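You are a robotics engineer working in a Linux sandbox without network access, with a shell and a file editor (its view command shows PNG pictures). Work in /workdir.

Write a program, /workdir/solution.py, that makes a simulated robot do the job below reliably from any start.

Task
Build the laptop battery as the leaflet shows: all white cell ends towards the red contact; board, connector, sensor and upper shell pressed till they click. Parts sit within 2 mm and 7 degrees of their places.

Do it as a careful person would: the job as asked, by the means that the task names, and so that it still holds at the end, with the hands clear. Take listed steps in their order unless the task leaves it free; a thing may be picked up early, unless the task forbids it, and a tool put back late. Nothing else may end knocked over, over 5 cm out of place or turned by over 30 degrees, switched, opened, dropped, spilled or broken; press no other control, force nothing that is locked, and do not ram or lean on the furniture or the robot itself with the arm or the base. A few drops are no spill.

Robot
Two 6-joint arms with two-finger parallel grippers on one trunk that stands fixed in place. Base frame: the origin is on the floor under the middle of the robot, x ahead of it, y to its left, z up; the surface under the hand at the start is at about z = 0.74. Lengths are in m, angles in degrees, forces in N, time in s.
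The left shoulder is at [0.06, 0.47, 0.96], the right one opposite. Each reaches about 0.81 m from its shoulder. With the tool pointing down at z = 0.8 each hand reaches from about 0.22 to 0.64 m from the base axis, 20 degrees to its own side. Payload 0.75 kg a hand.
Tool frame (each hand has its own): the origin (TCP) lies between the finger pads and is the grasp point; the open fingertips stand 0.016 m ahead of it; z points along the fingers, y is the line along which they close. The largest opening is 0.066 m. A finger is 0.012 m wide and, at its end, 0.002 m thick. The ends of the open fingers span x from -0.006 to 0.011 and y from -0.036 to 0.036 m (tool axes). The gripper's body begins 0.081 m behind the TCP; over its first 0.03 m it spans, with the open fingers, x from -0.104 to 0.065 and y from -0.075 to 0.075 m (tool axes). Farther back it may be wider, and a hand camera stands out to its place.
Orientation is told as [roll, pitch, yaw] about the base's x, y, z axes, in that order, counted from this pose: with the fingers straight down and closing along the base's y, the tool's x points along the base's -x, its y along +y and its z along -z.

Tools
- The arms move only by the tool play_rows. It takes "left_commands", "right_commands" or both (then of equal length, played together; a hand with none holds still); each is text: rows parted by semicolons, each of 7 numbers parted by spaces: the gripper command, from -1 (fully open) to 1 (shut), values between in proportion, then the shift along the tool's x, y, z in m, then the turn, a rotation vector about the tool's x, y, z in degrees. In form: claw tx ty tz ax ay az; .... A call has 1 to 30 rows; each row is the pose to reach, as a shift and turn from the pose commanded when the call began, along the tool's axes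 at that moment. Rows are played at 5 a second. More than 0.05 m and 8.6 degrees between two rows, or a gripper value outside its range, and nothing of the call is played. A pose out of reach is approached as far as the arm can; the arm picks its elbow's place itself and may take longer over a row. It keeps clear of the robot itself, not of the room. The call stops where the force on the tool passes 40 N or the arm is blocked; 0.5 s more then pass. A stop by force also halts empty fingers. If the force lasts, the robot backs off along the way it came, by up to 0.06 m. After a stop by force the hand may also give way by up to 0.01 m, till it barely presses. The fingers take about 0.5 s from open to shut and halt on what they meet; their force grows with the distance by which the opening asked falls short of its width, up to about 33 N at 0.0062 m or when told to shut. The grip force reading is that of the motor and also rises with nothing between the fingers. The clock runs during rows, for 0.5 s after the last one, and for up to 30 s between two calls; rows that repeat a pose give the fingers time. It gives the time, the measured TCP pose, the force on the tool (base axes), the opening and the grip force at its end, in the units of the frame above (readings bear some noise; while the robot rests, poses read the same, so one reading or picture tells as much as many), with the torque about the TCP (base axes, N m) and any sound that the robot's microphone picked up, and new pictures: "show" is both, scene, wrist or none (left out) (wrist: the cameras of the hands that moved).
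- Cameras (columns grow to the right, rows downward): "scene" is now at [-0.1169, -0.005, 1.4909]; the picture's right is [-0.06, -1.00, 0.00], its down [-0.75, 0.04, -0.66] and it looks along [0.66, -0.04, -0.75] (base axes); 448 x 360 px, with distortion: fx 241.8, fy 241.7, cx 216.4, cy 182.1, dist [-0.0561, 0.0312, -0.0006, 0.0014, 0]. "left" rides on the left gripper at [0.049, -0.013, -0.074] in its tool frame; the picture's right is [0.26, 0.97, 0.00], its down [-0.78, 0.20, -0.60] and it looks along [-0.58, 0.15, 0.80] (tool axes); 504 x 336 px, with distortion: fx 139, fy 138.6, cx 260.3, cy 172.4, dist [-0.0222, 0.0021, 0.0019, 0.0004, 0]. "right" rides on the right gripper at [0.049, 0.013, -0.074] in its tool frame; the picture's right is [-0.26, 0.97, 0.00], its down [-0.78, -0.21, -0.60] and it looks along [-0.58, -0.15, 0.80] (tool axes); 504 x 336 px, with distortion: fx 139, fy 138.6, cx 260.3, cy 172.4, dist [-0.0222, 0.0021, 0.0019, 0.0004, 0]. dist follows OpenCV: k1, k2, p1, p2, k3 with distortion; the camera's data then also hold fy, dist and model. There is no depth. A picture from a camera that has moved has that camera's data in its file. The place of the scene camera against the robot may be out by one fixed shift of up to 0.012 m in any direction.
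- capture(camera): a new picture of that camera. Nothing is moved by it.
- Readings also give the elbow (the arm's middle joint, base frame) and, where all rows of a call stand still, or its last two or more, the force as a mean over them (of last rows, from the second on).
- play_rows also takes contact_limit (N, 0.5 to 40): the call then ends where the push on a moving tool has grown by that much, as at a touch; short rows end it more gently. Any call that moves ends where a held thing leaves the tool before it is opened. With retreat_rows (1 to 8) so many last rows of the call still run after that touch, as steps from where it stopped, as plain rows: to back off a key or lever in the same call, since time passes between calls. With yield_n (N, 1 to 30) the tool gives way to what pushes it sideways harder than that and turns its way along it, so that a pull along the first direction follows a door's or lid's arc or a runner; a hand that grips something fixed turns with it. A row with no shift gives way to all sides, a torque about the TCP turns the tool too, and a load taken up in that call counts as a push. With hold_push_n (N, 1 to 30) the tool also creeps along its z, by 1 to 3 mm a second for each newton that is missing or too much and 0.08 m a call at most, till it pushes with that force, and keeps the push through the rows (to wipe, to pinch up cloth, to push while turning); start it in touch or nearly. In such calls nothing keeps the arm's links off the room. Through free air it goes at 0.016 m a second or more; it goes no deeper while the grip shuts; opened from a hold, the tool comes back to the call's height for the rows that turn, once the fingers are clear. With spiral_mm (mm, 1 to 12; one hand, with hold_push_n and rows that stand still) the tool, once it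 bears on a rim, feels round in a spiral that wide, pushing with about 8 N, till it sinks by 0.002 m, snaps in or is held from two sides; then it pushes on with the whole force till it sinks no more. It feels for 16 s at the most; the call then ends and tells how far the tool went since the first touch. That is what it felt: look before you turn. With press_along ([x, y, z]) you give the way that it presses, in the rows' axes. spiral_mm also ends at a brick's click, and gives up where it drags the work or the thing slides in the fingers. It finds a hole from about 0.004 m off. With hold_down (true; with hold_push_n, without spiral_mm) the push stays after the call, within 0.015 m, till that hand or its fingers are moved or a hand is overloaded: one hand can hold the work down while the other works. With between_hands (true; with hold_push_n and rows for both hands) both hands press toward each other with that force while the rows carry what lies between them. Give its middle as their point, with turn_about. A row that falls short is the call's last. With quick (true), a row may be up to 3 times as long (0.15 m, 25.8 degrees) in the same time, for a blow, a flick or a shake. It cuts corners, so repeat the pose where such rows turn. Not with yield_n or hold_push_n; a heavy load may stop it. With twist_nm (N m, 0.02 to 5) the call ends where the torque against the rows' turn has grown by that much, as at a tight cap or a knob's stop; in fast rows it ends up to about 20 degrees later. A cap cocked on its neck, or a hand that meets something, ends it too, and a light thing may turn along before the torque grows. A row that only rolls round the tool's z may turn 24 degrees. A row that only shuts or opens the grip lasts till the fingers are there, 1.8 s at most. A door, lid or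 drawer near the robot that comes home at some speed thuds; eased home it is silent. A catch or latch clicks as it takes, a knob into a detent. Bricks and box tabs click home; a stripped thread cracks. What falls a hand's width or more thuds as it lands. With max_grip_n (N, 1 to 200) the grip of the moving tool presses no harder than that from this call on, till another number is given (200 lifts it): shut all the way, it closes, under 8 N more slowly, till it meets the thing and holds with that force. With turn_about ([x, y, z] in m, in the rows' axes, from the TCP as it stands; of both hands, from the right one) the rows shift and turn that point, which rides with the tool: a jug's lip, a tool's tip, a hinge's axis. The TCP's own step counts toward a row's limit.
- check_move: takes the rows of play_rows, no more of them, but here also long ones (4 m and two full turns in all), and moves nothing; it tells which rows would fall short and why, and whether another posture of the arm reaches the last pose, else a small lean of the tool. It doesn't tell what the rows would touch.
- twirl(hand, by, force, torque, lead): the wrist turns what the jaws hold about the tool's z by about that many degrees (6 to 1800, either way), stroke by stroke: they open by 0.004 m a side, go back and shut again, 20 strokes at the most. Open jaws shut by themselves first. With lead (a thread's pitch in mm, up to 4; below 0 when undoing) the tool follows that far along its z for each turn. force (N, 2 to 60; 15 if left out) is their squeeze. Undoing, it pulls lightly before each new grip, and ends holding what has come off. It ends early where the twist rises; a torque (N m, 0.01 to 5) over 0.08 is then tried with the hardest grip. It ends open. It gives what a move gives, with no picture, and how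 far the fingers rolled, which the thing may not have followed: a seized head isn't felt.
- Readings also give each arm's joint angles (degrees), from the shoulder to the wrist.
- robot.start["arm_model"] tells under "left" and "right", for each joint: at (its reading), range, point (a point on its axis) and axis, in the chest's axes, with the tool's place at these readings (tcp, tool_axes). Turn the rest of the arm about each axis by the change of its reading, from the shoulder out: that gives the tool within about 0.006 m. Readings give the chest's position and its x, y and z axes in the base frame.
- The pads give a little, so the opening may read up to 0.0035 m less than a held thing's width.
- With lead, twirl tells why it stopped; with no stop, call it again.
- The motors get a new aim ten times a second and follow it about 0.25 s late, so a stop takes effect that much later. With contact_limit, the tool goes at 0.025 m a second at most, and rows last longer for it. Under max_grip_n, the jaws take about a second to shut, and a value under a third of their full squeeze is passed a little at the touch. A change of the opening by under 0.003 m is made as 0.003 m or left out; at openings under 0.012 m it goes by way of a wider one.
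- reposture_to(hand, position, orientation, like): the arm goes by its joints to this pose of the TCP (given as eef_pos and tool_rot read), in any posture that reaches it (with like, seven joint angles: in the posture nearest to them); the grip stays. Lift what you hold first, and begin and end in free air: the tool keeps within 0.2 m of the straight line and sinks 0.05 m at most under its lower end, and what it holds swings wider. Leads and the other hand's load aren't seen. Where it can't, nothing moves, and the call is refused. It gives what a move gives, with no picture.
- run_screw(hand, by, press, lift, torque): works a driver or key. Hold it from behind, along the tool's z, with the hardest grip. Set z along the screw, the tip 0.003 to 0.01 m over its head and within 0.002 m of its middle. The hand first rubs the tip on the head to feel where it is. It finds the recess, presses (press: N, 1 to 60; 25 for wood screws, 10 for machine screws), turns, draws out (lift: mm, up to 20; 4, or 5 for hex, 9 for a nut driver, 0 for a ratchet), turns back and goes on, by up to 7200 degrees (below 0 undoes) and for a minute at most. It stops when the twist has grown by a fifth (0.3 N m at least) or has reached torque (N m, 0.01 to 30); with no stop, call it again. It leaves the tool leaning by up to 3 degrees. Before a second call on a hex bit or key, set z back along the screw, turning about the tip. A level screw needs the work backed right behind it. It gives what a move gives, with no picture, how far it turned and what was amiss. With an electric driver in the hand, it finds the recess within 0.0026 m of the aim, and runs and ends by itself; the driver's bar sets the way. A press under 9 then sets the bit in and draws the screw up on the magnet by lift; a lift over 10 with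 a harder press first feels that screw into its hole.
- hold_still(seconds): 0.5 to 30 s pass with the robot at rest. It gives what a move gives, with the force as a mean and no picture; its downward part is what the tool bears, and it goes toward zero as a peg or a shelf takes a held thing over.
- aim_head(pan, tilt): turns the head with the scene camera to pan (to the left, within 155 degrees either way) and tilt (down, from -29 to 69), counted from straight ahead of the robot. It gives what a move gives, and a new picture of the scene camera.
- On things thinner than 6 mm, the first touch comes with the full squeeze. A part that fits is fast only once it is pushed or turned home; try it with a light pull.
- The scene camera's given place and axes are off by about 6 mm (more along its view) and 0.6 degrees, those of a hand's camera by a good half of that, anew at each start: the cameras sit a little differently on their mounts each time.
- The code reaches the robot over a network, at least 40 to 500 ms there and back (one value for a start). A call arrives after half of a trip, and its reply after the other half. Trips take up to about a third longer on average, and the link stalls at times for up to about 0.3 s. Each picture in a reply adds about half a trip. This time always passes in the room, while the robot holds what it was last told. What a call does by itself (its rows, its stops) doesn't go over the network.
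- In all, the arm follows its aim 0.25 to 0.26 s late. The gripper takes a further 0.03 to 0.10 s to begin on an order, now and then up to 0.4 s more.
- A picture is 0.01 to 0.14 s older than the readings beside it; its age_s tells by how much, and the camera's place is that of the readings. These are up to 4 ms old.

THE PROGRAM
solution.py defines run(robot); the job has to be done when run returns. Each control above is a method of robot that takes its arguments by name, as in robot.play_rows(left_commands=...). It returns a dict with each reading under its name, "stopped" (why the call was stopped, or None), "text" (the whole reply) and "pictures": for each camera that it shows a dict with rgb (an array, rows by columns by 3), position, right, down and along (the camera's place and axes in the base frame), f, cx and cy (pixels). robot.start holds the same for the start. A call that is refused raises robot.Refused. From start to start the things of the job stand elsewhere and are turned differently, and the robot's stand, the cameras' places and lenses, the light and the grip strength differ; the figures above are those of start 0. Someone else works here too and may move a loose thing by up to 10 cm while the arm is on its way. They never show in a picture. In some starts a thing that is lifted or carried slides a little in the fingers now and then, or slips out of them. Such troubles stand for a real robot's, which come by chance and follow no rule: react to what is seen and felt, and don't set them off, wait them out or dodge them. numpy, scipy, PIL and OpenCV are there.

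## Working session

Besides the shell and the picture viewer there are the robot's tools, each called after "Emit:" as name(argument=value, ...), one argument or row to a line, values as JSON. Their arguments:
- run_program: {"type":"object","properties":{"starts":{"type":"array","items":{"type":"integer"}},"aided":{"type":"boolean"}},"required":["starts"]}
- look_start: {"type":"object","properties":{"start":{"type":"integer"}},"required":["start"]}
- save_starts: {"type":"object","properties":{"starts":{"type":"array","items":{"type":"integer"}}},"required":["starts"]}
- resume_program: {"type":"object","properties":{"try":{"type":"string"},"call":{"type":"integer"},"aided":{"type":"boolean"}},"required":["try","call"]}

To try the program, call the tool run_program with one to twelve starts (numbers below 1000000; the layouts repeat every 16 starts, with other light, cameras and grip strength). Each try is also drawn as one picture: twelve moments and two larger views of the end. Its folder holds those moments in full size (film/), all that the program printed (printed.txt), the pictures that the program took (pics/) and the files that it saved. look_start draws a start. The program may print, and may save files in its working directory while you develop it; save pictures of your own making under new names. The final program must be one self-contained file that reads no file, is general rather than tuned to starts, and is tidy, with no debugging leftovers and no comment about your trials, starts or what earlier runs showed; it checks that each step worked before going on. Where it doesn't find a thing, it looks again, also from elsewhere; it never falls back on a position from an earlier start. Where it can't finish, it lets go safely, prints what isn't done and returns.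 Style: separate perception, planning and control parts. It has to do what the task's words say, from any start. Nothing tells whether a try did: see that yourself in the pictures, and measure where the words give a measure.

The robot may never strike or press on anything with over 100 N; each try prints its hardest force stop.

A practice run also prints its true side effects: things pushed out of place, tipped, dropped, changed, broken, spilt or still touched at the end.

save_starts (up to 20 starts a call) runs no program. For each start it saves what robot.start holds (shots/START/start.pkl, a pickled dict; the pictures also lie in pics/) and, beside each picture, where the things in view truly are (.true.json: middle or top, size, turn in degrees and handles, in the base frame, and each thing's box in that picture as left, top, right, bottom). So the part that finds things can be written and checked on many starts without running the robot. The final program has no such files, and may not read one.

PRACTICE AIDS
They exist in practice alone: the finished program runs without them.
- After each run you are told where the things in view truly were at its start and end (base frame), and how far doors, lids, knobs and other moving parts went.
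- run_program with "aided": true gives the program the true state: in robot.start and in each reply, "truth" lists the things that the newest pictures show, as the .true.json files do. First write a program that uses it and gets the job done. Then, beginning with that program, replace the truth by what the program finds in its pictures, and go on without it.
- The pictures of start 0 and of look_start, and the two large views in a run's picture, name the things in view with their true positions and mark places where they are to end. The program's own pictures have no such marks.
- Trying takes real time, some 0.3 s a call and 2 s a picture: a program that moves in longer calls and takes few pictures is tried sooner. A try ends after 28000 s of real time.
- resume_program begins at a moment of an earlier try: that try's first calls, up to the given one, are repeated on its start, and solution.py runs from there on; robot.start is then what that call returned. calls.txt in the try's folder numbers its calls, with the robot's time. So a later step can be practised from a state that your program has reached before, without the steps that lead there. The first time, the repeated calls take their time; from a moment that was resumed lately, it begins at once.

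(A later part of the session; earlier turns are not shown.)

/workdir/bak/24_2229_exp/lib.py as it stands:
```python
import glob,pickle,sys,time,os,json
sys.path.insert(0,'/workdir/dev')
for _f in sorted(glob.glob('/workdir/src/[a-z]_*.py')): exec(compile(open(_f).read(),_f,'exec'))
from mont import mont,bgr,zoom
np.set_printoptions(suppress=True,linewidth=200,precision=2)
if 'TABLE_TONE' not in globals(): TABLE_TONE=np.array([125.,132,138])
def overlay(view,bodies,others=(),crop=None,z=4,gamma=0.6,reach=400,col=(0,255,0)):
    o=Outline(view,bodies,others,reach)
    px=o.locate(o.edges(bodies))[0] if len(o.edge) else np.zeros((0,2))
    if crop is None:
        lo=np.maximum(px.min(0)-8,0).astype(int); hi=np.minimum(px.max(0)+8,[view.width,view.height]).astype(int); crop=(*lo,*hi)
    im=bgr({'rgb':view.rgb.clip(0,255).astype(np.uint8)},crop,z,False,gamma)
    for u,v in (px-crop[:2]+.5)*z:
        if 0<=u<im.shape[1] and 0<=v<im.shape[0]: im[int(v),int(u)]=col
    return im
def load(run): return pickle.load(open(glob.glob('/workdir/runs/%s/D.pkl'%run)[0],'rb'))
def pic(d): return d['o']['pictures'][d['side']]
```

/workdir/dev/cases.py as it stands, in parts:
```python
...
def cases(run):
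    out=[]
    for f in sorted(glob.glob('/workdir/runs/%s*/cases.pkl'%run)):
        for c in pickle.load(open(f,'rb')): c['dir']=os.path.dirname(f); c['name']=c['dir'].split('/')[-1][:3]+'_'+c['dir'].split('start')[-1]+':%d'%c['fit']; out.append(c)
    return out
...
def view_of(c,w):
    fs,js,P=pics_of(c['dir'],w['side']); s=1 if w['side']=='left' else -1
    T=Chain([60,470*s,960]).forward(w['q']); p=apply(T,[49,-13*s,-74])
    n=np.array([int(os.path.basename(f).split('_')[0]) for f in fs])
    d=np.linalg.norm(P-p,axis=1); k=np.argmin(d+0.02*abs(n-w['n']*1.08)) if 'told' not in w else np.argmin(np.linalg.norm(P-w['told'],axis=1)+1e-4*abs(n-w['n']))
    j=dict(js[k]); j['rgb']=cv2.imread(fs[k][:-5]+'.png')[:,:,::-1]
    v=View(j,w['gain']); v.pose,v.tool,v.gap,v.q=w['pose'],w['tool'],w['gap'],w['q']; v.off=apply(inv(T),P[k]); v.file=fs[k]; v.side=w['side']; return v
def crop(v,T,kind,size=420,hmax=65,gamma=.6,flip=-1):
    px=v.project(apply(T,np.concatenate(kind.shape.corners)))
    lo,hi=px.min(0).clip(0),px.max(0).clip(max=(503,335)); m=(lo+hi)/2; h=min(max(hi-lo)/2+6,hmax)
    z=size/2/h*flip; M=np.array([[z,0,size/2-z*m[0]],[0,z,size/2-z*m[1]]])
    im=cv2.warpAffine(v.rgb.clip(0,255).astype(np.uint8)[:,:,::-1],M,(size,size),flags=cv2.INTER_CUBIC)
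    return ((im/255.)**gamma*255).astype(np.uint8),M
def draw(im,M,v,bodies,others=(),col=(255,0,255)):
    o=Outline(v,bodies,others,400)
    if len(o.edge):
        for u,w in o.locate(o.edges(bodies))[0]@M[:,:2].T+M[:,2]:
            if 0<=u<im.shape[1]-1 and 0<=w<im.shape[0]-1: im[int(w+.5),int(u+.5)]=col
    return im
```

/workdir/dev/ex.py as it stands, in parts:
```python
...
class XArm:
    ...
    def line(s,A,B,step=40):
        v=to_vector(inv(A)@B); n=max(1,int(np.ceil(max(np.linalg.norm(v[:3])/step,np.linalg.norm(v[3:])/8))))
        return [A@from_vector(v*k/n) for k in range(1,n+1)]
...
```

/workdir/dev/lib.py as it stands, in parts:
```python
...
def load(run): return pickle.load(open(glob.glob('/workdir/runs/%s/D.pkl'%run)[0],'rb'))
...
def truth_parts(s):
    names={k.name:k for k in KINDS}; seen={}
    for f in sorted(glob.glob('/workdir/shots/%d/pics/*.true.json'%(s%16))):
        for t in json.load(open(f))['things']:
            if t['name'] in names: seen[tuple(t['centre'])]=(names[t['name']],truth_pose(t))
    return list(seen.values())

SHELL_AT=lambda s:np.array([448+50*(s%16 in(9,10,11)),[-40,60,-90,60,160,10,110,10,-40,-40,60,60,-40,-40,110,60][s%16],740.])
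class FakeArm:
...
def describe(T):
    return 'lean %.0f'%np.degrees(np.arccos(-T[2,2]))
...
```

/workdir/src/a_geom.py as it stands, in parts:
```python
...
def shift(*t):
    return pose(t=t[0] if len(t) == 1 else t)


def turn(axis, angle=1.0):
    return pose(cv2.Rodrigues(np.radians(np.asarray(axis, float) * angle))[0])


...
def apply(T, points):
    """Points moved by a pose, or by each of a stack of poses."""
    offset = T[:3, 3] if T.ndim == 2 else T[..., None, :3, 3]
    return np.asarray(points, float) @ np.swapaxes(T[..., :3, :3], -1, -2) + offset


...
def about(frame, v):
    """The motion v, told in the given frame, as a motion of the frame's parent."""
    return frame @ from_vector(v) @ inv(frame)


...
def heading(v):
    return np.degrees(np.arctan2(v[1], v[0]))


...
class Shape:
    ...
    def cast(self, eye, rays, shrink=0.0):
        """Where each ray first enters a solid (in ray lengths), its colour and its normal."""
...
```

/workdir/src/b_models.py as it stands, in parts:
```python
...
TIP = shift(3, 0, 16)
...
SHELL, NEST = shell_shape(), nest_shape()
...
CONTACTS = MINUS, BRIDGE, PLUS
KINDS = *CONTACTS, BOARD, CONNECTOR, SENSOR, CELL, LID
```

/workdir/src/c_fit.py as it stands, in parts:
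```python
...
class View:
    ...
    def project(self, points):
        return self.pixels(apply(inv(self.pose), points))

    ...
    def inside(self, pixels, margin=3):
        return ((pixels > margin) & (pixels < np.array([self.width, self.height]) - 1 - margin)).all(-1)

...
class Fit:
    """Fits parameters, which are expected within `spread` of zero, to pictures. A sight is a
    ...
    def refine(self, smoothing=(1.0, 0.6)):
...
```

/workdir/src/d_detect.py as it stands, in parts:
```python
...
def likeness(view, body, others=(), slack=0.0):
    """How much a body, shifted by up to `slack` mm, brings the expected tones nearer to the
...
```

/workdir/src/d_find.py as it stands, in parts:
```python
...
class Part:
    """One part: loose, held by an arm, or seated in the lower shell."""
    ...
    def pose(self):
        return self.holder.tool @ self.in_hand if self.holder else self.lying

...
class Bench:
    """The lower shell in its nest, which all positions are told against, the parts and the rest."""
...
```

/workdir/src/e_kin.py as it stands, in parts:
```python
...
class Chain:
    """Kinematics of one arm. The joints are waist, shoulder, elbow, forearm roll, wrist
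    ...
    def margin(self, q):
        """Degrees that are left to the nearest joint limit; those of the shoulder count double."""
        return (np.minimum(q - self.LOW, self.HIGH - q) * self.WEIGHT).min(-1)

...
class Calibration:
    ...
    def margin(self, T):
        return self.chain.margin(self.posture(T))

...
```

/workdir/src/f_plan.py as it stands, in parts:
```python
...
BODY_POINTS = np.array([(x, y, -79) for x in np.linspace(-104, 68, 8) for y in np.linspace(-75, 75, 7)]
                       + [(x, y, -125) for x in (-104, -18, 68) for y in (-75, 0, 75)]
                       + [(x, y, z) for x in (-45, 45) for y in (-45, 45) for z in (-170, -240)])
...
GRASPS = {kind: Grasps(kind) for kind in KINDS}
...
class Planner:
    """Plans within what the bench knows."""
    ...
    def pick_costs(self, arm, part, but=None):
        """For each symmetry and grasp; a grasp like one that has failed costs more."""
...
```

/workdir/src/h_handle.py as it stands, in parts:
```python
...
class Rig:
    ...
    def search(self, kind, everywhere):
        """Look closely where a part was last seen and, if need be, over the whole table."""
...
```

View /workdir/start0/pics/000_scene.png

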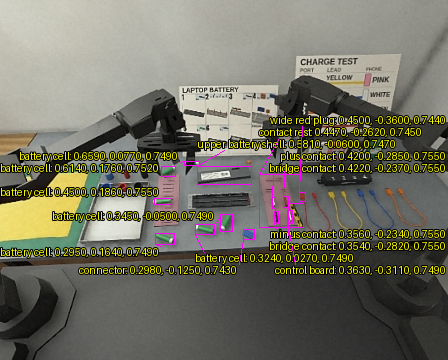

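```bash
cd /workdir; nproc; cat dev/e7.py; python3 - <<'E'
import pickle,collections,re
D=pickle.load(open('runs/015_start0/D.pkl','rb'))
c=collections.Counter(re.sub(r'[-0-9.]+','#',d[2])[:260] for d in D)
for k,v in c.most_common(8): print(v,k)
E
```

```text
2
def run(robot):
    rig=Rig(robot); TR['robot']=robot
    for arm in rig.arms: rig.park(arm)
    rs=np.random.default_rng(int(abs(robot.start['right_eef_pos'][0])*1e4)); out=[]; arm=rig.arms[1]
    rig.travel(arm,pointing([380,-150,900],0))
    while len(out)<450:
        T=pointing(rs.uniform((200,-300,745),(430,250,960)),rs.uniform(-180,180),rs.uniform(0,60),rs.uniform(-100,130))
        q=arm.chain.inverse(T)
        if arm.chain.margin(q)<2 or (T[:3,3]-200*T[:3,2])[0]>300: continue
        v=to_vector(inv(arm.command)@T)
        try: r=robot.check_move(right_commands="-1 %.5f %.5f %.5f %.3f %.3f %.3f"%(*v[:3]/1000,*v[3:])); txt=r['text']
        except robot.Refused as e: txt='REFUSED '+str(e)
        out.append((T,q,txt))
    pickle.dump(out,open('D.pkl','wb'))
    for k in range(3): print(out[k][2][:500])
    print(arm.reply['text'])
    rig.travel(arm,pointing([270,5,850],70,25,0))
    arm.move(pointing([240,5,790],70,30,0)); print(arm.reply['text'],arm.reply['stopped'])
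    arm.move(pointing([200,5,790],70,30,0)); print(arm.reply['text'],arm.reply['stopped'])
292 every row is in reach
93 right hand would fall short: row # (row #: joint # at its end (# is at the shoulder); short by # m and # degrees; another posture of the arm reaches the last pose)
22 right hand would fall short: row # (row #: the arm would meet the robot's body; short by # m and # degrees; no clear posture reaches the last pose from here; it does with the tool turned by [#, #, #] degrees about the base axes)
21 right hand would fall short: row # (row #: the arm would meet the robot's body; short by # m and # degrees; no clear posture reaches the last pose from here)
14 right hand would fall short: row # (row #: joint # at its end (# is at the shoulder); short by # m and # degrees; no clear posture reaches the last pose from here; it does with the tool turned by [#, #, #] degrees about the base axes)
5 right hand would fall short: row # (row #: joint # at its end (# is at the shoulder); short by # m and # degrees; no clear posture reaches the last pose from here)
3 right hand would fall short: row # (row #: the arm can't take that pose from this posture; short by # m and # degrees; another posture of the arm reaches the last pose)
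```

```bash
cd /workdir; cat > dev/trunk.py <<'E'
from lib import *
D=pickle.load(open('/workdir/runs/015_start0/D.pkl','rb'))
ok=[d for d in D if 'every row' in d[2]]; bad=[d for d in D if "robot's body" in d[2]]
print(len(ok),len(bad))
ch=Chain([60,-470,960])
def pts(T,q):
    w=T[:3,3]-200*T[:3,2]
    return dict(wrist=w,body=apply(T,BODY_POINTS),cam=apply(T,[49,13,-74]))
for name,S in(('bad',bad),('ok',ok)):
    rows=[]
    for T,q,t in S:
        p=pts(T,q); b=p['body']; 
        rows.append((p['wrist'][0],p['wrist'][1],p['wrist'][2],*b[b[:,0].argmin()]))
    rows=np.array(rows)
    rows=rows[np.argsort(rows[:,0])]
    print(name); print(rows[:45] if name=='bad' else rows[(abs(rows[:,1])<170)][:30])
E
dev/py dev/trunk.py
```

```text
292 43
bad
[[  73.59   17.04  984.31   10.86   56.7   996.19]
 [  75.88   28.04  921.09    2.32   31.91  906.15]
 [  82.74   98.29  932.68   12.95   73.1   944.74]
 [  83.56   88.6   926.79    9.14   97.39  920.82]
 [  89.02  -15.01  959.84   18.09   -0.14  939.91]
 [ 101.28   90.54  979.7    27.46  103.11  973.17]
 [ 103.14   -4.66  899.33   39.29   20.19  868.43]
 [ 105.53  -16.22  972.78   35.2    10.23  974.7 ]
 [ 109.03  -12.47  981.41   35.7   -28.67  978.24]
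 [ 114.17   41.64  943.05   54.13   11.9   977.12]
 [ 114.4  -125.43  979.45   46.98  -97.49  997.46]
 [ 115.9    11.98  932.32   33.14 -100.88  882.51]
 [ 125.2    46.01  920.85   63.55   79.27  948.1 ]
 [ 128.48   36.44  942.84   55.63   19.81  950.95]
 [ 131.71  -12.4   962.83   58.84  -30.33  967.21]
 [ 131.91  109.87  934.89   57.63  101.58  926.92]
 [ 135.67   11.46 1026.44   67.66   41.12 1038.48]
 [ 143.45 -127.91  957.66   72.28 -104.48  963.73]
 [ 144.66  -89.91  938.95   84.01  -47.56  952.33]
 [ 155.97  -39.96  936.11   75.21   40.17  881.97]
 [ 158.28 -174.51  952.61   99.83 -217.99  971.14]
 [ 159.64  114.13  951.27   68.73  132.98  835.31]
 [ 162.86  -86.13  997.98   98.4  -121.64 1013.29]
 [ 170.28 -165.78  961.48  113.44 -126.64  991.27]
 [ 175.41  -16.78  948.35  101.86  -12.22  963.16]
 [ 178.29 -258.58  985.47   95.54 -234.45  893.58]
 [ 184.59 -264.79  955.62  110.83 -271.44  968.5 ]
 [ 193.24  -41.07  966.62   73.33  -68.85  883.45]
 [ 196.16   62.15  975.88  105.73   67.69  888.33]
 [ 198.79 -216.39 1027.88  101.69 -243.1   952.17]
 [ 199.28 -280.73  953.99  136.12 -320.82  961.22]
 [ 200.47   76.93  940.2    96.32  -13.42  884.92]
 [ 200.84   35.84  964.2   114.34  156.28  973.09]
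 [ 201.14   -1.33  978.29  112.17  -14.43  890.05]
 [ 204.49 -178.52  994.21  109.34 -141.79  920.24]
 [ 206.95   35.93 1017.78   83.46   -0.91  897.47]
 [ 207.59    3.88  967.58   82.35   30.81  892.38]
 [ 210.   -131.01  963.9   123.57 -168.34  880.17]
 [ 214.21   81.75  968.84  125.19  207.65  883.37]
 [ 232.45  -67.48  902.1   136.85 -164.82  843.34]
 [ 237.38 -132.83  974.83  133.87 -134.84  855.78]
 [ 241.07 -308.11  964.77  124.01 -338.09  836.4 ]
 [ 288.94 -271.54  945.21  161.17 -150.21  951.09]]
ok
[[  25.2   -98.92  998.84  -33.72 -135.28  969.58]
 [  41.53   50.75 1070.86  -29.34   45.94 1046.3 ]
 [  70.96  102.8  1066.49    6.54  138.54 1081.42]
 [  72.5     2.42 1051.38    5.75  -19.18 1024.41]
 [  78.07 -127.16 1090.81    4.33 -141.55 1088.52]
 [  81.22  -94.07 1019.21    8.46 -102.64 1002.37]
 [  89.02 -137.79 1051.79   14.95 -150.6  1051.35]
 [  99.18 -156.73 1093.69   36.68 -115.   1092.35]
 [ 100.05   86.86  979.22   32.54  116.98  992.83]
 [ 104.11  112.37 1017.7    44.09  134.28 1057.31]
 [ 105.68  -11.48 1015.45   36.07  -31.34  995.21]
 [ 106.98  126.87  998.24   33.69  110.29  996.78]
 [ 112.77  -12.05 1093.82   50.49   30.02 1094.76]
 [ 113.59   63.35 1045.93   43.29   67.48 1019.63]
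 [ 114.07  -59.37 1005.4    41.36  -19.54  882.14]
 [ 117.29  -98.64 1029.84   47.27  -77.14 1046.73]
 [ 118.05   53.36 1139.88   52.74   90.57 1139.7 ]
 [ 120.53   12.84 1134.42   51.39   40.59 1144.41]
 [ 121.99   87.96  989.68   54.02   62.9   969.63]
 [ 126.67   37.4  1001.     55.56   14.75  992.08]
 [ 128.37   35.   1001.82   68.02   76.65 1018.32]
 [ 130.58  -50.76 1130.03   59.31  -31.79 1144.52]
 [ 132.67  -11.8  1070.78   73.3   -45.39 1102.37]
 [ 138.23 -168.69 1053.63   44.94 -139.34  941.82]
 [ 146.07  -47.02 1109.48   72.23  -39.11 1121.1 ]
 [ 154.43 -141.09 1052.4    80.21 -136.04 1063.17]
 [ 156.54 -120.62 1053.15   71.14 -173.77  943.84]
 [ 165.39   55.53 1082.37   96.4    57.58 1052.59]
 [ 166.69   97.52 1076.85   94.56   76.63 1073.36]
 [ 169.58   51.44 1101.56   95.33   51.1  1113.27]]
```

```bash
cd /workdir; cat >> dev/trunk.py <<'E'
print('----')
P=np.array([(x,y,z) for x in(-104,-60,0,68) for y in(-75,0,75) for z in(-79,-111)]+[(x,y,z) for x in(-45,45) for y in(-45,45) for z in(-170,-240)]+[(0,0,0)])
def cloud(T): return apply(T,P)
A=np.array([cloud(d[0]) for d in bad]); B=np.array([cloud(d[0]) for d in ok])
res=[]
for X0 in range(60,220,5):
  for Z0 in range(820,1040,10):
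    for Y0 in (150,250,350,600):
      f=lambda C:((C[...,0]<X0)&(C[...,2]<Z0)&(abs(C[...,1])<Y0)).any(1)
      res.append(((~f(A)).sum()*3+f(B).sum(),(~f(A)).sum(),f(B).sum(),X0,Z0,Y0))
res.sort(); print(*res[:10],sep='\n')
print(*[r for r in res if r[1]<=1][:5],sep='\n')
X0,Z0,Y0=res[0][3:]
for d,c in zip(bad,A):
    if not((c[:,0]<X0)&(c[:,2]<Z0)&(abs(c[:,1])<Y0)).any(): print('missed',d[0][:3,3],d[0][:3,2],d[1],d[2][40:150])
E
dev/py dev/trunk.py | sed -n '/----/,$p'; python3 - <<'E'
import pickle
D=pickle.load(open('/workdir/runs/015_start0/D.pkl','rb'))
import numpy as np
np.set_printoptions(suppress=True,precision=0)
for d in [d for d in D if 'at its end' in d[2]][:12]: print(d[1],d[2][40:120])
E
tail -12 runs/015_start0/printed.txt | cut -c1-400
```

```text
----
(np.int64(32), np.int64(5), np.int64(17), 155, 860, 350)
(np.int64(32), np.int64(5), np.int64(17), 155, 860, 600)
(np.int64(32), np.int64(6), np.int64(14), 155, 850, 350)
(np.int64(32), np.int64(6), np.int64(14), 155, 850, 600)
(np.int64(34), np.int64(4), np.int64(22), 155, 870, 350)
(np.int64(34), np.int64(4), np.int64(22), 155, 870, 600)
(np.int64(34), np.int64(6), np.int64(16), 150, 860, 350)
(np.int64(34), np.int64(6), np.int64(16), 150, 860, 600)
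(np.int64(34), np.int64(7), np.int64(13), 150, 850, 350)
(np.int64(34), np.int64(7), np.int64(13), 150, 850, 600)
(np.int64(52), np.int64(1), np.int64(49), 210, 850, 350)
(np.int64(52), np.int64(1), np.int64(49), 210, 850, 600)
(np.int64(53), np.int64(1), np.int64(50), 150, 910, 350)
(np.int64(53), np.int64(1), np.int64(50), 150, 910, 600)
(np.int64(54), np.int64(1), np.int64(51), 155, 910, 350)
missed [ 208.46 -150.19  808.11] [-0.4   0.61 -0.69] [  40.92   22.57  131.1    73.03   49.02 -126.47] 1: the arm would meet the robot's body; short by 0.011 m and 6.0 degrees; no clear posture reaches the last po
missed [204.46  40.35 817.85] [-0.01  0.02 -1.  ] [ 73.8   43.87  69.12   1.14  66.   -88.8 ] 1: the arm would meet the robot's body; short by 0.004 m and 2.0 degrees; no clear posture reaches the last po
missed [216.33   0.87 843.73] [ 0.4  -0.05 -0.91] [ 81.06  35.71  82.62 -26.96  63.73 164.93] 1: the arm would meet the robot's body; short by 0.01 m and 3.0 degrees; no clear posture reaches the last pos
missed [ 206.   -242.51  829.73] [ 0.04 -0.13 -0.99] [ 61.3    5.9  132.49  -7.36  47.45   9.19] 1: the arm would meet the robot's body; short by 0.018 m and 4.0 degrees; no clear posture reaches the last po
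missed [ 209.32 -158.21  795.3 ] [ 0.02  0.1  -0.99] [ 63.62  16.32 125.84   2.54  32.03  30.47] 1: the arm would meet the robot's body; short by 0.014 m and 2.0 degrees; no clear posture reaches the last po
[  75.   14.  130.  -86.   36. -127.] 1: joint 6 at its end (1 is at the shoulder); short by 0.034 m and 23.0 degrees;
[ 73.  40.  82. -62.  33. -88.] 1: joint 6 at its end (1 is at the shoulder); short by 0.069 m and 44.0 degrees;
[  54.    6.  137. -149.   22.  -45.] 1: joint 4 at its end (1 is at the shoulder); short by 0.007 m and 14.0 degrees;
[ 85.  54.  57. -44.  38. -91.] 1: joint 6 at its end (1 is at the shoulder); short by 0.113 m and 44.0 degrees;
[  75.   63.   55.  -59.   38. -108.] 1: joint 6 at its end (1 is at the shoulder); short by 0.101 m and 42.0 degrees;
[  71.    9.  144. -133.   30. -154.] 1: joint 6 at its end (1 is at the shoulder); short by 0.024 m and 8.0 degrees; 
[  56.   20.  125. -105.   13.  -86.] 1: joint 6 at its end (1 is at the shoulder); short by 0.017 m and 17.0 degrees;
[ 54.  41. 107. 151.  22. 108.] 1: joint 4 at its end (1 is at the shoulder); short by 0.026 m and 20.0 degrees;
[  73.   37.   83.  -51.   82. -106.] 1: joint 6 at its end (1 is at the shoulder); short by 0.038 m and 75.0 degrees;
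[  68.   37.   83.    5.   54. -152.] 1: joint 6 at its end (1 is at the shoulder); short by 0.046 m and 27.0 degrees;
[ 84.  16. 142. -99.  42. -83.] 1: joint 6 at its end (1 is at the shoulder); short by 0.068 m and 40.0 degrees;
[  90.   36.   89.  -53.   82. -149.] 1: joint 6 at its end (1 is at the shoulder); short by 0.062 m and 33.0 degrees;
right_tool_rot: [-26.3, -8.2, 71.8]
right_wrist_force: [1.0, 3.3, 2.5]
right_wrist_torque: [-0.15, 0.05, -0.13]
right_finger_gap: 0.066
right_finger_force: 0.0
right_joint angles: [78.9, 38.0, 0.0, 83.0, -32.2, 58.7, 26.0]
right_elbow: [0.1052, -0.2432, 1.1599]
right hand out of reach, approached as far as the arm can: row 1 (row 1: the arm would meet the robot's body; short by 0.016 m and 1.0 degrees)
right joints allow a turn about the tool's z of: [150.0, -30.0]
chest position: [-0.0001, -0.0001, 0.9599]
chest axes: [[1.0, 0.0, 0.0], [0.0, 1.0, 0.0], [0.0, 0.0, 1.0]]
head pan, tilt: [-3.2, 48.5] None
```

```bash
cd /workdir; cat > dev/trunk2.py <<'E'
from lib import *
D=pickle.load(open('/workdir/runs/015_start0/D.pkl','rb'))
ok=[d for d in D if 'every row' in d[2]]; bad=[d for d in D if "robot's body" in d[2]]
res=[]
for name,P in (('body',BODY_POINTS),('axis',np.array([(0,0,z) for z in(0,-50,-100,-150,-200)]))):
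  A=np.array([apply(d[0],P) for d in bad]); B=np.array([apply(d[0],P) for d in ok])
  for X0 in range(-100,160,20):
    for Z0 in range(600,980,20):
      f=lambda C:np.hypot((C[...,0]-X0).clip(0),(C[...,2]-Z0).clip(0)).min(1)
      a,b=f(A),f(B)
      for k in (0,1,2):
        r=np.sort(a)[-1-k]; res.append(((b<r).sum()+8*k,k,name,X0,Z0,round(r)))
res.sort(); print(*res[:12],sep='\n'); print([r for r in res if r[2]=='axis'][:4])
E
dev/py dev/trunk2.py
```

```text
(np.int64(16), 2, 'body', 140, 920, 0)
(np.int64(16), 2, 'body', 140, 940, 0)
(np.int64(16), 2, 'body', 140, 960, 0)
(np.int64(37), 2, 'body', 20, 780, 137)
(np.int64(37), 2, 'body', 40, 800, 109)
(np.int64(38), 1, 'body', 20, 820, 121)
(np.int64(38), 2, 'body', 0, 760, 165)
(np.int64(38), 2, 'body', 60, 820, 83)
(np.int64(39), 1, 'body', -100, 760, 253)
(np.int64(39), 1, 'body', -80, 760, 235)
(np.int64(39), 1, 'body', -60, 780, 208)
(np.int64(39), 1, 'body', -20, 800, 164)
[(np.int64(40), 0, 'axis', 140, 660, 206), (np.int64(40), 2, 'axis', 140, 800, 105), (np.int64(41), 0, 'axis', 100, 620, 262), (np.int64(41), 0, 'axis', 120, 640, 234)]
```

```bash
cd /workdir; grep -h TROUBLE runs/014*/log.txt | sed 's/^\[[0-9 ]*\] //' | sort | uniq -c | sort -rn; grep -n "slipped\|thud" runs/014*/log.txt | cut -c1-130 | head -40; cat dev/plan1.py; head -c 1500 runs/014_start45/printed.txt
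```

```text
     29 TROUBLE the fingers have not got the bridge contact
     17 TROUBLE the fingers have not got the heat sensor
     11 TROUBLE the fingers have not got the plus contact
      9 TROUBLE the control board is not where it was seen
      9 TROUBLE the connector does not find its slot
      8 TROUBLE the bridge contact is not where it was seen
      4 TROUBLE the bridge contact cannot be picked up
      3 TROUBLE the fingers do not get to the control board
      2 TROUBLE the right arm was stopped
      2 TROUBLE the plus contact cannot be picked up
      2 TROUBLE the fingers do not get to the plus contact
      1 TROUBLE the left arm was stopped
      1 TROUBLE the fingers have not got the control board
      1 TROUBLE the fingers do not get to the heat sensor
      1 TROUBLE the fingers do not get to the bridge contact
      1 TROUBLE the control board has slipped out
      1 TROUBLE the connector has slipped out
runs/014_start38/log.txt:212:[214 459] TROUBLE the control board has slipped out
runs/014_start45/log.txt:264:[251 546] TROUBLE the connector has slipped out
from lib import *
for s in map(int,sys.argv[1:]):
    B=Bench(); B.shell=shift(SHELL_AT(s)); B.parts=[Part(k,T) for k,T in truth_parts(s)]
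    f='/tmp/clut%d.pkl'%(s%16)
    if s%16<12:
        if not os.path.exists(f):
            D,V,S=survey(16+s%16); off=D['shell'][:3,3]-SHELL_AT(s)
            for v in V+[S]:
                v.pose=shift(-off)@v.pose
                if v.tool is not None: v.tool=shift(-off)@v.tool
            c=Survey(V+[S],[]).clutter(B.solids()); pickle.dump(c.__dict__,open(f,'wb'))
        B.clutter=Clutter.__new__(Clutter); B.clutter.__dict__=pickle.load(open(f,'rb'))
    else: B.clutter=Clutter(np.zeros((100,200),np.float32),np.pad(np.ones((85,110)),((10,5),(45,45))))
    arms=[FakeArm('left'),FakeArm('right')]; P=Planner(B,arms); line=[]; t=time.time()
    for kind in KINDS:
        for place in kind.places:
            loose=[p for p in B.parts if p.kind is kind and p.place is None]
            if not loose: continue
            plans=[(P.holds(p,place),p) for p in loose[:1 if kind is not CELL else 6]]; ok=[x for x in plans if x[0][1]]
            if not ok or min(x[0][0] for x in ok)>12:
                p=loose[0]; r=P.pull(p); line.append('PULL(%s)'%(r and (r[0].side[0],describe(r[1]),r[2][:2].round()),))
                if r: p.lying=shift(r[2])@p.lying; ok=[x for x in [(P.holds(p,place),p)] if x[0][1]]
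            if not ok: line.append(kind.name[:3]+':NONE'); p=loose[0]
            else:
                (c,series),p=min(ok,key=lambda x:x[0][0]); g=series[0]; T=p.lying@g.tool
                d=B.clutter.depth(apply(T,BODY_POINTS))
                line.append('%s:%s %.1f%s'%(kind.name.split()[-1][:3] if kind not in CONTACTS else kind.name[:2],''.join(g.arm.side[0] if g.in_air else g.arm.side[0].upper() for g in series),c,'!%d'%d if d>0 else ''))
            p.place=place; p.lying=B.seat(place)
    print(s,'%.0fs'%(time.time()-t),' '.join(line),flush=True)
out of time
```

```bash
cd /workdir; grep -h "thud\|SOUND" runs/014*/log.txt | sed 's/^\[[0-9 ]*\] //' | sed 's/[0-9.]\+/#/g' | sort | uniq -c | sort -rn | head; ls runs/014_start45; sed -n 255,266p runs/014_start45/log.txt | cut -c1-150; sed -n 204,213p runs/014_start38/log.txt | cut -c1-150; grep -c "stopped" runs/014_start45/calls.txt; grep -il "left the\|leaves" runs/014*/calls.txt
```

```text
      9 SOUND ['heard: snap']
calls.pkl
calls.txt
cases.pkl
film
film.png
fit
log.txt
pics
printed.txt
solution.py
st
[234 504]   pins side -1 facing 0.92 shown 57 period 5.5 swing 0.083 share 0.47
[234 504]  fit 91 offered connector agr 0.44 len 1408 [0.4 2.4 7.2 -0.5 -0.1 0.2] share 0.32 [0.0 -13.3]
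[234 504]    truth offered err [-1.1 7.1 4.3] tool [8.2 -0.1 -1.5] start off 5.8 tilt 26 
[241 513] at the grasp right [1.3 0.5 1.4]
[242 519] gap 7.5 of 6.0
[245 528] STOPPED stopped in row 3 (left hand): the force on the tool passed its limit at 40 N (the readings are from after the stop) (hand on the oth
[245 528] TROUBLE the left arm was stopped
[249 539] plan connector 0.6 (right,False) [311.9 72.9 904.6]
[251 546]  fit 92 shell right agr 0.33 len 2570 [0.2 -0.5 0.1 0.3 -0.4 0.2]
[251 546] TROUBLE the connector has slipped out
[267 595] found connector (-0.43,528,428) (-1,398,-38) (-1,395,12) (-1,505,-120) (-1,400,-8) (-1,505,-60)
[288 659] found connector (-1,398,-45) (-1,398,5) (-1,402,-20) (-1,508,-125) (-1,508,-95) (-1.05,450,-172)
[209 450] hover toe 12.4 heel 18.6 back 2.9 across -0.2
[210 452] dip toe 4.6 heel 11.5 back 5.8 across 2.0 wanted 1.5
[211 454]  fit 79 shell left agr 0.42 len 2683 [-0.1 0.1 0.3 0.0 -0.0 -0.1]
[211 454]  fit 80 held control board agr 0.20 len 607 [-0.2 0.1 -0.1 -1.2 -1.1 -0.7] share 0.01 [0.0]
[211 454]    truth held err [-0.5 0.8 -2.5] tool [-0.8 0.6 2.5] start off 2.5 tilt 5 UNSEEN
[212 456] hover toe 11.5 heel 17.3 back 2.6 across 0.1
[213 458] dip toe 4.0 heel 10.4 back 3.0 across 0.6 wanted 1.5
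[214 459]  fit 81 shell left agr 0.40 len 2728 [0.0 -0.5 -0.4 0.0 0.2 -0.1]
[214 459] TROUBLE the control board has slipped out
[224 486] found control board (-0.5,450,-328) (-0.87,472,-294) (-0.87,424,-309) (-0.9,439,-299) (-1,508,198) (-1,522,238)
0
```

```bash
cd /workdir; (timeout 560 dev/py dev/plan1.py 0 1 2 3 4 5 6 7 > /tmp/p0.txt &) ; timeout 560 dev/py dev/plan1.py 8 9 10 11 12 13 14 15 > /tmp/p1.txt; sleep 15; cat /tmp/p0.txt /tmp/p1.txt | sed 's/array//g; s/cel://g'
```

```text
0 20s mi:RL 4.0 br:R 1.6 br:R 0.9 pl:R 0.9 boa:Rl 4.2 con:Rlr 5.6 PULL(('r', 'lean 32', ([-57., -57.]))) sen:Rlr 9.6!14 L 1.3 R 1.1 Lr 4.6 L 1.0 L 3.1!6 PULL(('l', 'lean 40', ([-30.,  17.]))) LR 4.7 she:LR 8.6
1 12s mi:RL 3.9 br:RL 4.0 br:R 3.1 pl:R 1.0 boa:Rl 5.0 con:Rl 3.8 sen:Lr 4.3 L 1.3 L 1.2 R 1.9 L 0.9 L 1.1 Lr 4.8 she:L 3.7!1
2 7s mi:R 2.0 br:R 1.1 br:R 0.9 pl:R 0.9 boa:Rlr 7.1 con:Rlr 8.0 sen:Lr 3.8 R 1.3 R 1.1 R 2.1 L 1.3 R 4.0!4 Lr 10.6!54 she:R 1.6
3 6s mi:RL 3.9 br:RL 4.0 br:R 3.1 pl:R 1.0 PULL(('r', 'lean 24', ([-69., -40.]))) boa:Rl 4.0 con:Rl 3.7 sen:Rl 7.2!7 L 1.3 L 1.1 R 2.0 L 0.9 L 1.0 L 1.7!1 she:RL 8.7
4 21s mi:L 3.5!2 br:RL 5.0 br:LL 4.9 pl:LL 7.8 boa:Rl 11.1!67 con:Lrl 5.8 sen:Lrl 8.1 L 1.5 L 1.3 L 2.6 L 1.8 L 2.3 L 2.3 she:L 0.8
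5 6s mi:RL 4.1 br:RL 4.2 br:R 1.1 pl:R 0.9 boa:Rl 3.9 con:Rl 5.8 sen:Rlr 7.7 L 1.3 L 1.3 Lr 4.9 L 1.2 L 1.4 L 8.9!57 she:L 3.9
6 6s mi:L 2.1 br:RL 3.9 br:RL 3.9 pl:R 1.6 boa:Rl 3.7 con:Lrl 9.3 sen:Rl 7.0!27 L 1.4 L 1.1 L 2.0 L 1.1 L 1.3!0 L 6.9!49 she:L 8.3!67
7 8s mi:RL 4.0 br:RL 4.1 br:R 1.1 pl:R 0.9 boa:Rl 6.7!7 con:Rlr 6.5 sen:Rlr 7.9 L 1.3 L 1.3 Lr 4.5 L 1.0 L 1.1 Lr 6.9!26 PULL(('r', 'lean 40', ([-40., -69.]))) she:R 2.3
8 16s mi:RL 4.0 br:R 1.5 br:R 0.9 pl:R 0.9 boa:Rl 4.2 con:Rlr 5.6 sen:Rlr 9.9 L 1.3 R 1.1 R 2.0 L 1.0 L 1.6 Lr 8.7!43 she:RR 7.1!7
9 10s mi:RL 4.2 br:R 3.5 br:R 1.0 pl:R 2.0!10 boa:Rl 11.1!32 con:Lr 3.3 sen:Rlr 9.0!7 L 1.4 R 1.3 R 1.9 L 1.0 Lr 5.0!1 Lr 5.5 PULL(('r', 'lean 40', ([-57.,  57.]))) she:LR 7.3
10 10s mi:RL 4.2 br:RL 4.2 br:RL 5.1 pl:R 1.5 boa:Rl 3.8 con:Rl 5.8 sen:Lr 6.0 L 1.3 L 1.3 R 2.1 L 0.9 L 0.9 L 1.5 PULL(('l', 'lean 40', ([-48.,  27.]))) she:L 3.4
11 10s mi:RL 4.0 br:RL 4.0 br:RL 4.8 pl:R 1.5 boa:Rl 4.9 con:Lr 6.0 sen:Rlr 9.8 L 1.3 L 1.3 R 2.0 L 1.0 LL 4.9 L 10.3!80 she:L 6.1
12 5s mi:RL 4.3 br:R 1.5 br:R 0.9 pl:R 0.9 boa:Rl 4.2 con:Rlr 5.6 sen:Rlr 8.2 L 1.3 R 1.1 Lr 4.7 L 1.0 L 1.5 Lr 4.3 she:R 3.2
13 6s mi:RL 4.1 br:R 1.5 br:R 0.9 pl:R 0.9 boa:Rl 4.4 con:Rlr 6.0 sen:Rlr 7.7 L 1.3 R 1.1 R 1.9 L 1.0 R 1.0 Lr 4.0 she:R 3.6
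14 12s mi:RL 3.9 br:RL 3.9 br:RL 3.9 pl:R 1.6 boa:Rl 3.7 con:Rl 3.8 L 1.4 L 1.1 L 1.6 L 1.0 L 1.0 L 1.1 she:L 3.8
15 9s mi:RL 4.0 br:RL 4.0 br:R 3.1 pl:R 1.0 boa:Rl 3.8 con:Rl 3.7 sen:Lr 5.0 L 1.3 L 1.1 R 1.9 L 0.9 L 1.0 L 1.2 she:LL 4.6
```

```bash
cd /workdir; cat > dev/reach1.py <<'E'
from lib import *
for s in range(16):
    B=Bench(); B.shell=shift(SHELL_AT(s)); B.parts=[Part(k,T) for k,T in truth_parts(s)]
    B.clutter=None
    arms=[FakeArm('left'),FakeArm('right')]; P=Planner(B,arms); line=[]
    for p in B.parts:
        c=[P.pick_costs(a,p) for a in arms]; k=int(np.argmin([x.min() for x in c])); m=c[k].min()
        if m>3.0:
            i=np.unravel_index(c[k].argmin(),c[k].shape); g=GRASPS[p.kind].spun[i]; T=p.lying@g
            line.append('%s(%d,%d,%d° z%d) %s %.1f %s off %d mg %.0f'%(p.kind.name[:5],*p.lying[:2,3],heading(p.lying[:3,1]),p.lying[2,3]-740,arms[k].side[0],m,describe(T),(g@TIP)[1,3],arms[k].calibration.margin(T)))
    print(s,' | '.join(line))
E
dev/py dev/reach1.py
```

```text
0 batte(659,77,86° z9) l inf lean 40 off -27 mg -28
1 
2 
3 contr(638,-129,-87° z3) l inf lean 92 off -43 mg -61
4 
5 
6 
7 upper(603,-14,91° z7) l inf lean 40 off -107 mg -27
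8 
9 upper(661,-62,100° z7) l inf lean 40 off -107 mg -26
10 upper(630,49,92° z7) l inf lean 40 off -107 mg -27
11 
12 
13 
14 
15 
```

```bash
cd /workdir; dev/save before16 >/dev/null; cat > dev/pres1.py <<'E'
from cases import *
C=[c for c in cases('014') if c['tag']=='lying']
out=[]
for c in C:
    kind=KINDS[c['kind']]; t=c['true']
    views=[view_of(c,w) for w in c['views']]; v=views[-1]
    others=v.hand+[(KINDS[k].shape,T) for k,T in c['others']]+[(SHELL,c['shell'])]
    start=c['start']
    f=Fit([(w,lambda x:[(kind.shape,about(shift(start[:3,3]),x)@start)],w.hand+others[2:]) for w in views],c['spread']).search(swarm=600).refine()
    T=about(shift(start[:3,3]),f.x)@start
    l=likeness(v,(kind.shape,T),others,0.7) or (0,0)
    up=np.degrees(np.arccos(abs(T[2,2])))
    out.append(dict(name=c['name'],kind=c['kind'],nv=len(views),sp=c['spread'][0],err=np.linalg.norm(T[:3,3]-t['at']) if t else -1,tilt=t['tilt'] if t else -1,up=up,agr=f.agreement,len=f.length,ev=l[0],share=l[1],dist=np.linalg.norm(v.pose[:3,3]-T[:3,3])))
pickle.dump(out,open('/tmp/pres1.pkl','wb'))
E
time dev/py dev/pres1.py; python3 - <<'E'
import pickle,numpy as np
np.set_printoptions(precision=2,suppress=True,linewidth=200)
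O=pickle.load(open('/tmp/pres1.pkl','rb'))
for k in range(8):
  for sp in ((0,1),(1,3),(3,99)):
    S=[o for o in O if o['kind']==k and sp[0]<o['sp']<=sp[1] and o['err']>=0]
    good=[o for o in S if o['err']<4.5 and abs(min(o['tilt'],180-o['tilt'])-o['up'])<30]; bad=[o for o in S if o not in good]
    f=lambda L,key,p:np.percentile([o[key] for o in L],p) if L else ''
    if S: print(k,sp,'good',len(good),'share',f(good,'share',[0,5,25,50]),'agr',f(good,'agr',[0,5,25,50]),'| bad',len(bad),f(bad,'share',[50,90,100]),f(bad,'agr',[50,90,100]))
E
python3 - <<'E'
import pickle,glob,numpy as np
g=[]
for f in glob.glob('/workdir/runs/014*/calls.pkl'):
    C=pickle.load(open(f,'rb'))
    g+=[c[7] for c in C if c[8]==0 and c[7]<3]
print(np.histogram(g,np.arange(-1,3.1,.25)))
E
```

```text
0 (0, 1) good 14 share [0.03 0.16 0.25 0.26] agr [-0.18 -0.16 -0.02  0.04] | bad 0  
0 (1, 3) good 28 share [-0.06  0.17  0.48  0.56] agr [0.11 0.13 0.16 0.19] | bad 2 [0.1  0.27 0.31] [0.23 0.26 0.27]
0 (3, 99) good 20 share [-0.18  0.35  0.61  0.68] agr [0.12 0.14 0.18 0.19] | bad 1 [0.05 0.05 0.05] [0.29 0.29 0.29]
1 (0, 1) good 22 share [-0.05  0.03  0.08  0.12] agr [0.53 0.53 0.54 0.55] | bad 0  
1 (1, 3) good 54 share [-0.03  0.14  0.44  0.59] agr [0.36 0.39 0.45 0.47] | bad 32 [0.4  0.61 0.71] [0.32 0.44 0.57]
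1 (3, 99) good 39 share [0.1  0.22 0.6  0.7 ] agr [0.32 0.34 0.41 0.46] | bad 37 [0.43 0.65 0.69] [0.28 0.43 0.44]
2 (0, 1) good 11 share [0.32 0.34 0.38 0.43] agr [0.2  0.21 0.24 0.26] | bad 0  
2 (1, 3) good 15 share [0.3  0.37 0.56 0.63] agr [0.21 0.21 0.22 0.24] | bad 13 [0.49 0.72 0.73] [0.24 0.43 0.44]
2 (3, 99) good 14 share [0.38 0.39 0.66 0.67] agr [0.23 0.23 0.24 0.26] | bad 12 [0.47 0.61 0.65] [0.22 0.44 0.45]
3 (0, 1) good 9 share [0.15 0.16 0.22 0.24] agr [0.21 0.22 0.24 0.28] | bad 2 [0.33 0.34 0.34] [0.25 0.26 0.27]
3 (1, 3) good 19 share [0.   0.   0.46 0.65] agr [0.   0.   0.26 0.29] | bad 0  
3 (3, 99) good 26 share [0.   0.07 0.58 0.69] agr [0.   0.   0.28 0.31] | bad 9 [-3.76  0.04  0.19] [0.05 0.13 0.24]
4 (0, 1) good 11 share [0.22 0.23 0.37 0.44] agr [0.28 0.28 0.28 0.29] | bad 0  
4 (1, 3) good 11 share [0.37 0.39 0.43 0.53] agr [0.39 0.39 0.42 0.46] | bad 0  
4 (3, 99) good 11 share [0.45 0.47 0.67 0.77] agr [0.37 0.38 0.45 0.49] | bad 0  
5 (1, 3) good 5 share [0.64 0.65 0.71 0.85] agr [0.46 0.47 0.48 0.48] | bad 1 [0.47 0.47 0.47] [0.5 0.5 0.5]
5 (3, 99) good 3 share [0.78 0.79 0.84 0.89] agr [0.52 0.52 0.54 0.57] | bad 2 [0.76 0.77 0.77] [0.47 0.47 0.48]
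6 (1, 3) good 2 share [0.84 0.84 0.86 0.88] agr [0.3 0.3 0.3 0.3] | bad 0  
(array([  0,   0,   0,   0, 293,   4,   0,   1,   0,   0,   0,   0,   0,
         0, 169, 647]), array([-1.  , -0.75, -0.5 , -0.25,  0.  ,  0.25,  0.5 ,  0.75,  1.  ,
        1.25,  1.5 ,  1.75,  2.  ,  2.25,  2.5 ,  2.75,  3.  ]))
real	1m36.267s
user	1m34.399s
sys	0m1.203s
```

```bash
cd /workdir; cat > dev/pres2.py <<'E'
from cases import *
O=pickle.load(open('/tmp/pres1.pkl','rb')); C={c['name']:c for c in cases('014')}
ims=[]
for o in O:
    good=o['err']<4.5 and abs(min(o['tilt'],180-o['tilt'])-o['up'])<30
    if o['sp']>1 and o['nv']==1 and o['share']<0.42 and good:
        c=C[o['name']]; v=view_of(c,c['views'][-1]); k=KINDS[c['kind']]
        im,M=crop(v,c['T'],k,250,90); draw(im,M,v,[(k.shape,c['T'])],v.hand)
        cv2.putText(im,'%s sp%d %.2f %.2f'%(o['name'][4:],o['sp'],o['share'],o['agr']),(3,13),0,.45,(0,255,255),1); ims.append(im)
print(len(ims)); ims=ims[:24]
while len(ims)%6: ims.append(ims[0]*0)
cv2.imwrite('/workdir/v/a.png',np.vstack([np.hstack(ims[i:i+6]) for i in range(0,len(ims),6)]))
E
dev/py dev/pres2.py
```

```text
21
```

View /workdir/v/a.png

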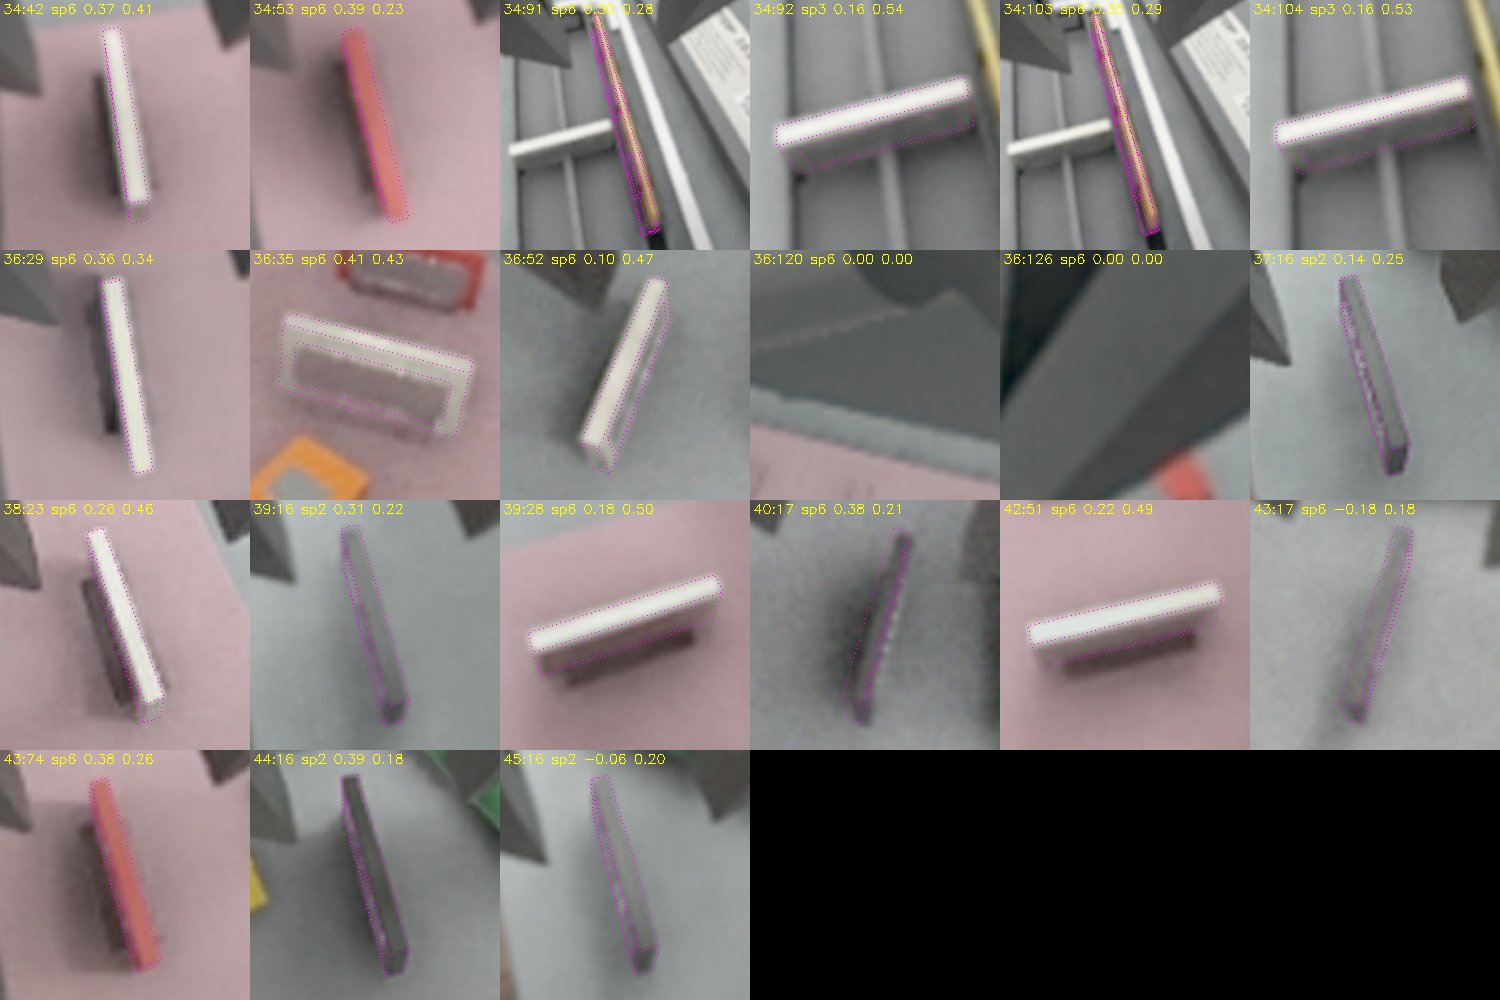

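```bash
cd /workdir; cat > dev/pres3.py <<'E'
from cases import *
O={o['name']:o for o in pickle.load(open('/tmp/pres1.pkl','rb'))}
C=[c for c in cases('014') if c['tag']=='lying' and c['spread'][0]>1 and len(c['views'])==1 and c['true']]
half=int(sys.argv[1]); C=C[half::2]
rs=np.random.default_rng(half); out=[]
for c in C:
    kind=KINDS[c['kind']]; t=c['true']; v=view_of(c,c['views'][-1])
    others=v.hand+[(KINDS[k].shape,T) for k,T in c['others']]+[(SHELL,c['shell'])]
    def go(start,spread):
        f=Fit([(v,lambda x:[(kind.shape,about(shift(start[:3,3]),x)@start)],others)],spread).search(swarm=600).refine()
        T=about(shift(start[:3,3]),f.x)@start; l=likeness(v,(kind.shape,T),others,0.7) or (0,0)
        return dict(err=np.linalg.norm(T[:3,3]-t['at']),agr=f.agreement,len=f.length,ev=l[0],share=l[1])
    s=c['start']; r=dict(name=c['name'],kind=c['kind'],tilt=t['tilt'],asis=O[c['name']],sp=c['spread'][0])
    if kind in CONTACTS and abs(s[2,2])>.9:
        r['fall']=[go(s@shift(k*11,0,-7*np.sign(s[2,2]))@turn(Y,90),[6,6,2.5,1,1,10]) for k in(-1,1)]
    if O[c['name']]['err']<4.5:
      for _ in range(30):
        a=rs.uniform(0,360); T=shift(turn(Z,a)[:3,0]*rs.uniform(30,70))@s
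        if v.inside(v.project(T[None,:3,3]),30).all() and np.isinf(cast(v.hand,v.pose[:3,3],T[None,:3,3]-v.pose[:3,3])[0][0]): r['absent']=go(T,c['spread']); break
    out.append(r)
pickle.dump(out,open('/tmp/pres3_%d.pkl'%half,'wb'))
E
dev/py dev/pres3.py 0 & dev/py dev/pres3.py 1; wait; python3 - <<'E'
import pickle,numpy as np
np.set_printoptions(precision=2,suppress=True,linewidth=200)
R=sum((pickle.load(open('/tmp/pres3_%d.pkl'%k,'rb')) for k in(0,1)),[])
for k in range(7):
    A=[r['absent'] for r in R if r['kind']==k and 'absent' in r and r['absent']['err']>10]
    if A: print(k,len(A),'absent share',np.percentile([a['share'] for a in A],[50,90,100]),'agr',np.percentile([a['agr'] for a in A],[50,90,100]))
for k in range(3):
  for fallen in(0,1):
    L=[r for r in R if r['kind']==k and 'fall' in r and (r['tilt']>45)==fallen]
    if not L: continue
    rows=[]
    for r in L:
        f=max(r['fall'],key=lambda f:f['ev']); a=r['asis']; rows.append((f['ev']-a['ev'],f['share']-a['share'],f['agr']-a['agr'],f['share'],f['agr'],f['err']))
    print(k,'fallen' if fallen else 'standing',len(L)); print(np.percentile(rows,[0,10,50,90,100],axis=0).T)
E
```

```text
0 27 absent share [-1.09  0.28  0.51] agr [0.08 0.23 0.37]
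1 47 absent share [-0.99 -0.22  0.26] agr [0.09 0.3  0.52]
2 13 absent share [-1.3   0.12  0.36] agr [0.09 0.19 0.22]
3 28 absent share [-2.56 -0.02  0.68] agr [0.03 0.16 0.23]
4 9 absent share [-12.95  -1.01   0.  ] agr [0.03 0.1  0.16]
5 4 absent share [-11.25  -4.22  -1.69] agr [0.03 0.11 0.14]
6 2 absent share [-21.5  -16.38 -15.11] agr [0.06 0.07 0.07]
0 standing 30
[[-68.26 -55.32 -37.1  -13.23  57.13]
 [ -0.91  -0.81  -0.54  -0.33   0.16]
 [ -0.19  -0.16  -0.08  -0.02   0.01]
 [ -0.81  -0.58   0.1    0.22   0.3 ]
 [  0.07   0.08   0.11   0.16   0.18]
 [  3.32   6.67  10.94  14.87  15.97]]
1 standing 58
[[-220.52 -158.01  -85.43  -54.29   -6.72]
 [  -7.01   -2.32   -1.29   -0.56    0.11]
 [  -0.38   -0.35   -0.28   -0.1    -0.01]
 [  -6.91   -1.53   -0.64   -0.21    0.  ]
 [   0.06    0.12    0.2     0.25    0.29]
 [   5.29    7.18   10.53   24.32  277.9 ]]
1 fallen 32
[[-32.06  42.26 117.99 218.8  258.13]
 [ -2.05  -0.02   0.39   0.66   0.76]
 [ -0.2    0.11   0.22   0.38   0.43]
 [ -4.62   0.65   0.86   0.91   0.96]
 [  0.13   0.39   0.54   0.63   0.65]
 [  0.61   1.24   2.02   4.05  85.54]]
2 standing 15
[[-307.41 -193.9   -72.99  -47.25  -44.33]
 [  -1.29   -0.83   -0.55   -0.42   -0.3 ]
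 [  -0.19   -0.17   -0.11   -0.08   -0.08]
 [  -0.63   -0.13    0.05    0.19    0.52]
 [   0.09    0.1     0.16    0.21    0.26]
 [   8.28    9.31   10.92   12.57   23.27]]
2 fallen 13
[[-50.28 -22.72  48.36 100.94 119.02]
 [ -0.3   -0.17  -0.02   0.27   0.28]
 [ -0.08  -0.06   0.1    0.17   0.19]
 [ -0.12   0.14   0.53   0.63   0.64]
 [  0.3    0.31   0.36   0.38   0.38]
 [  0.04   0.59   2.79   3.77   4.26]]
```

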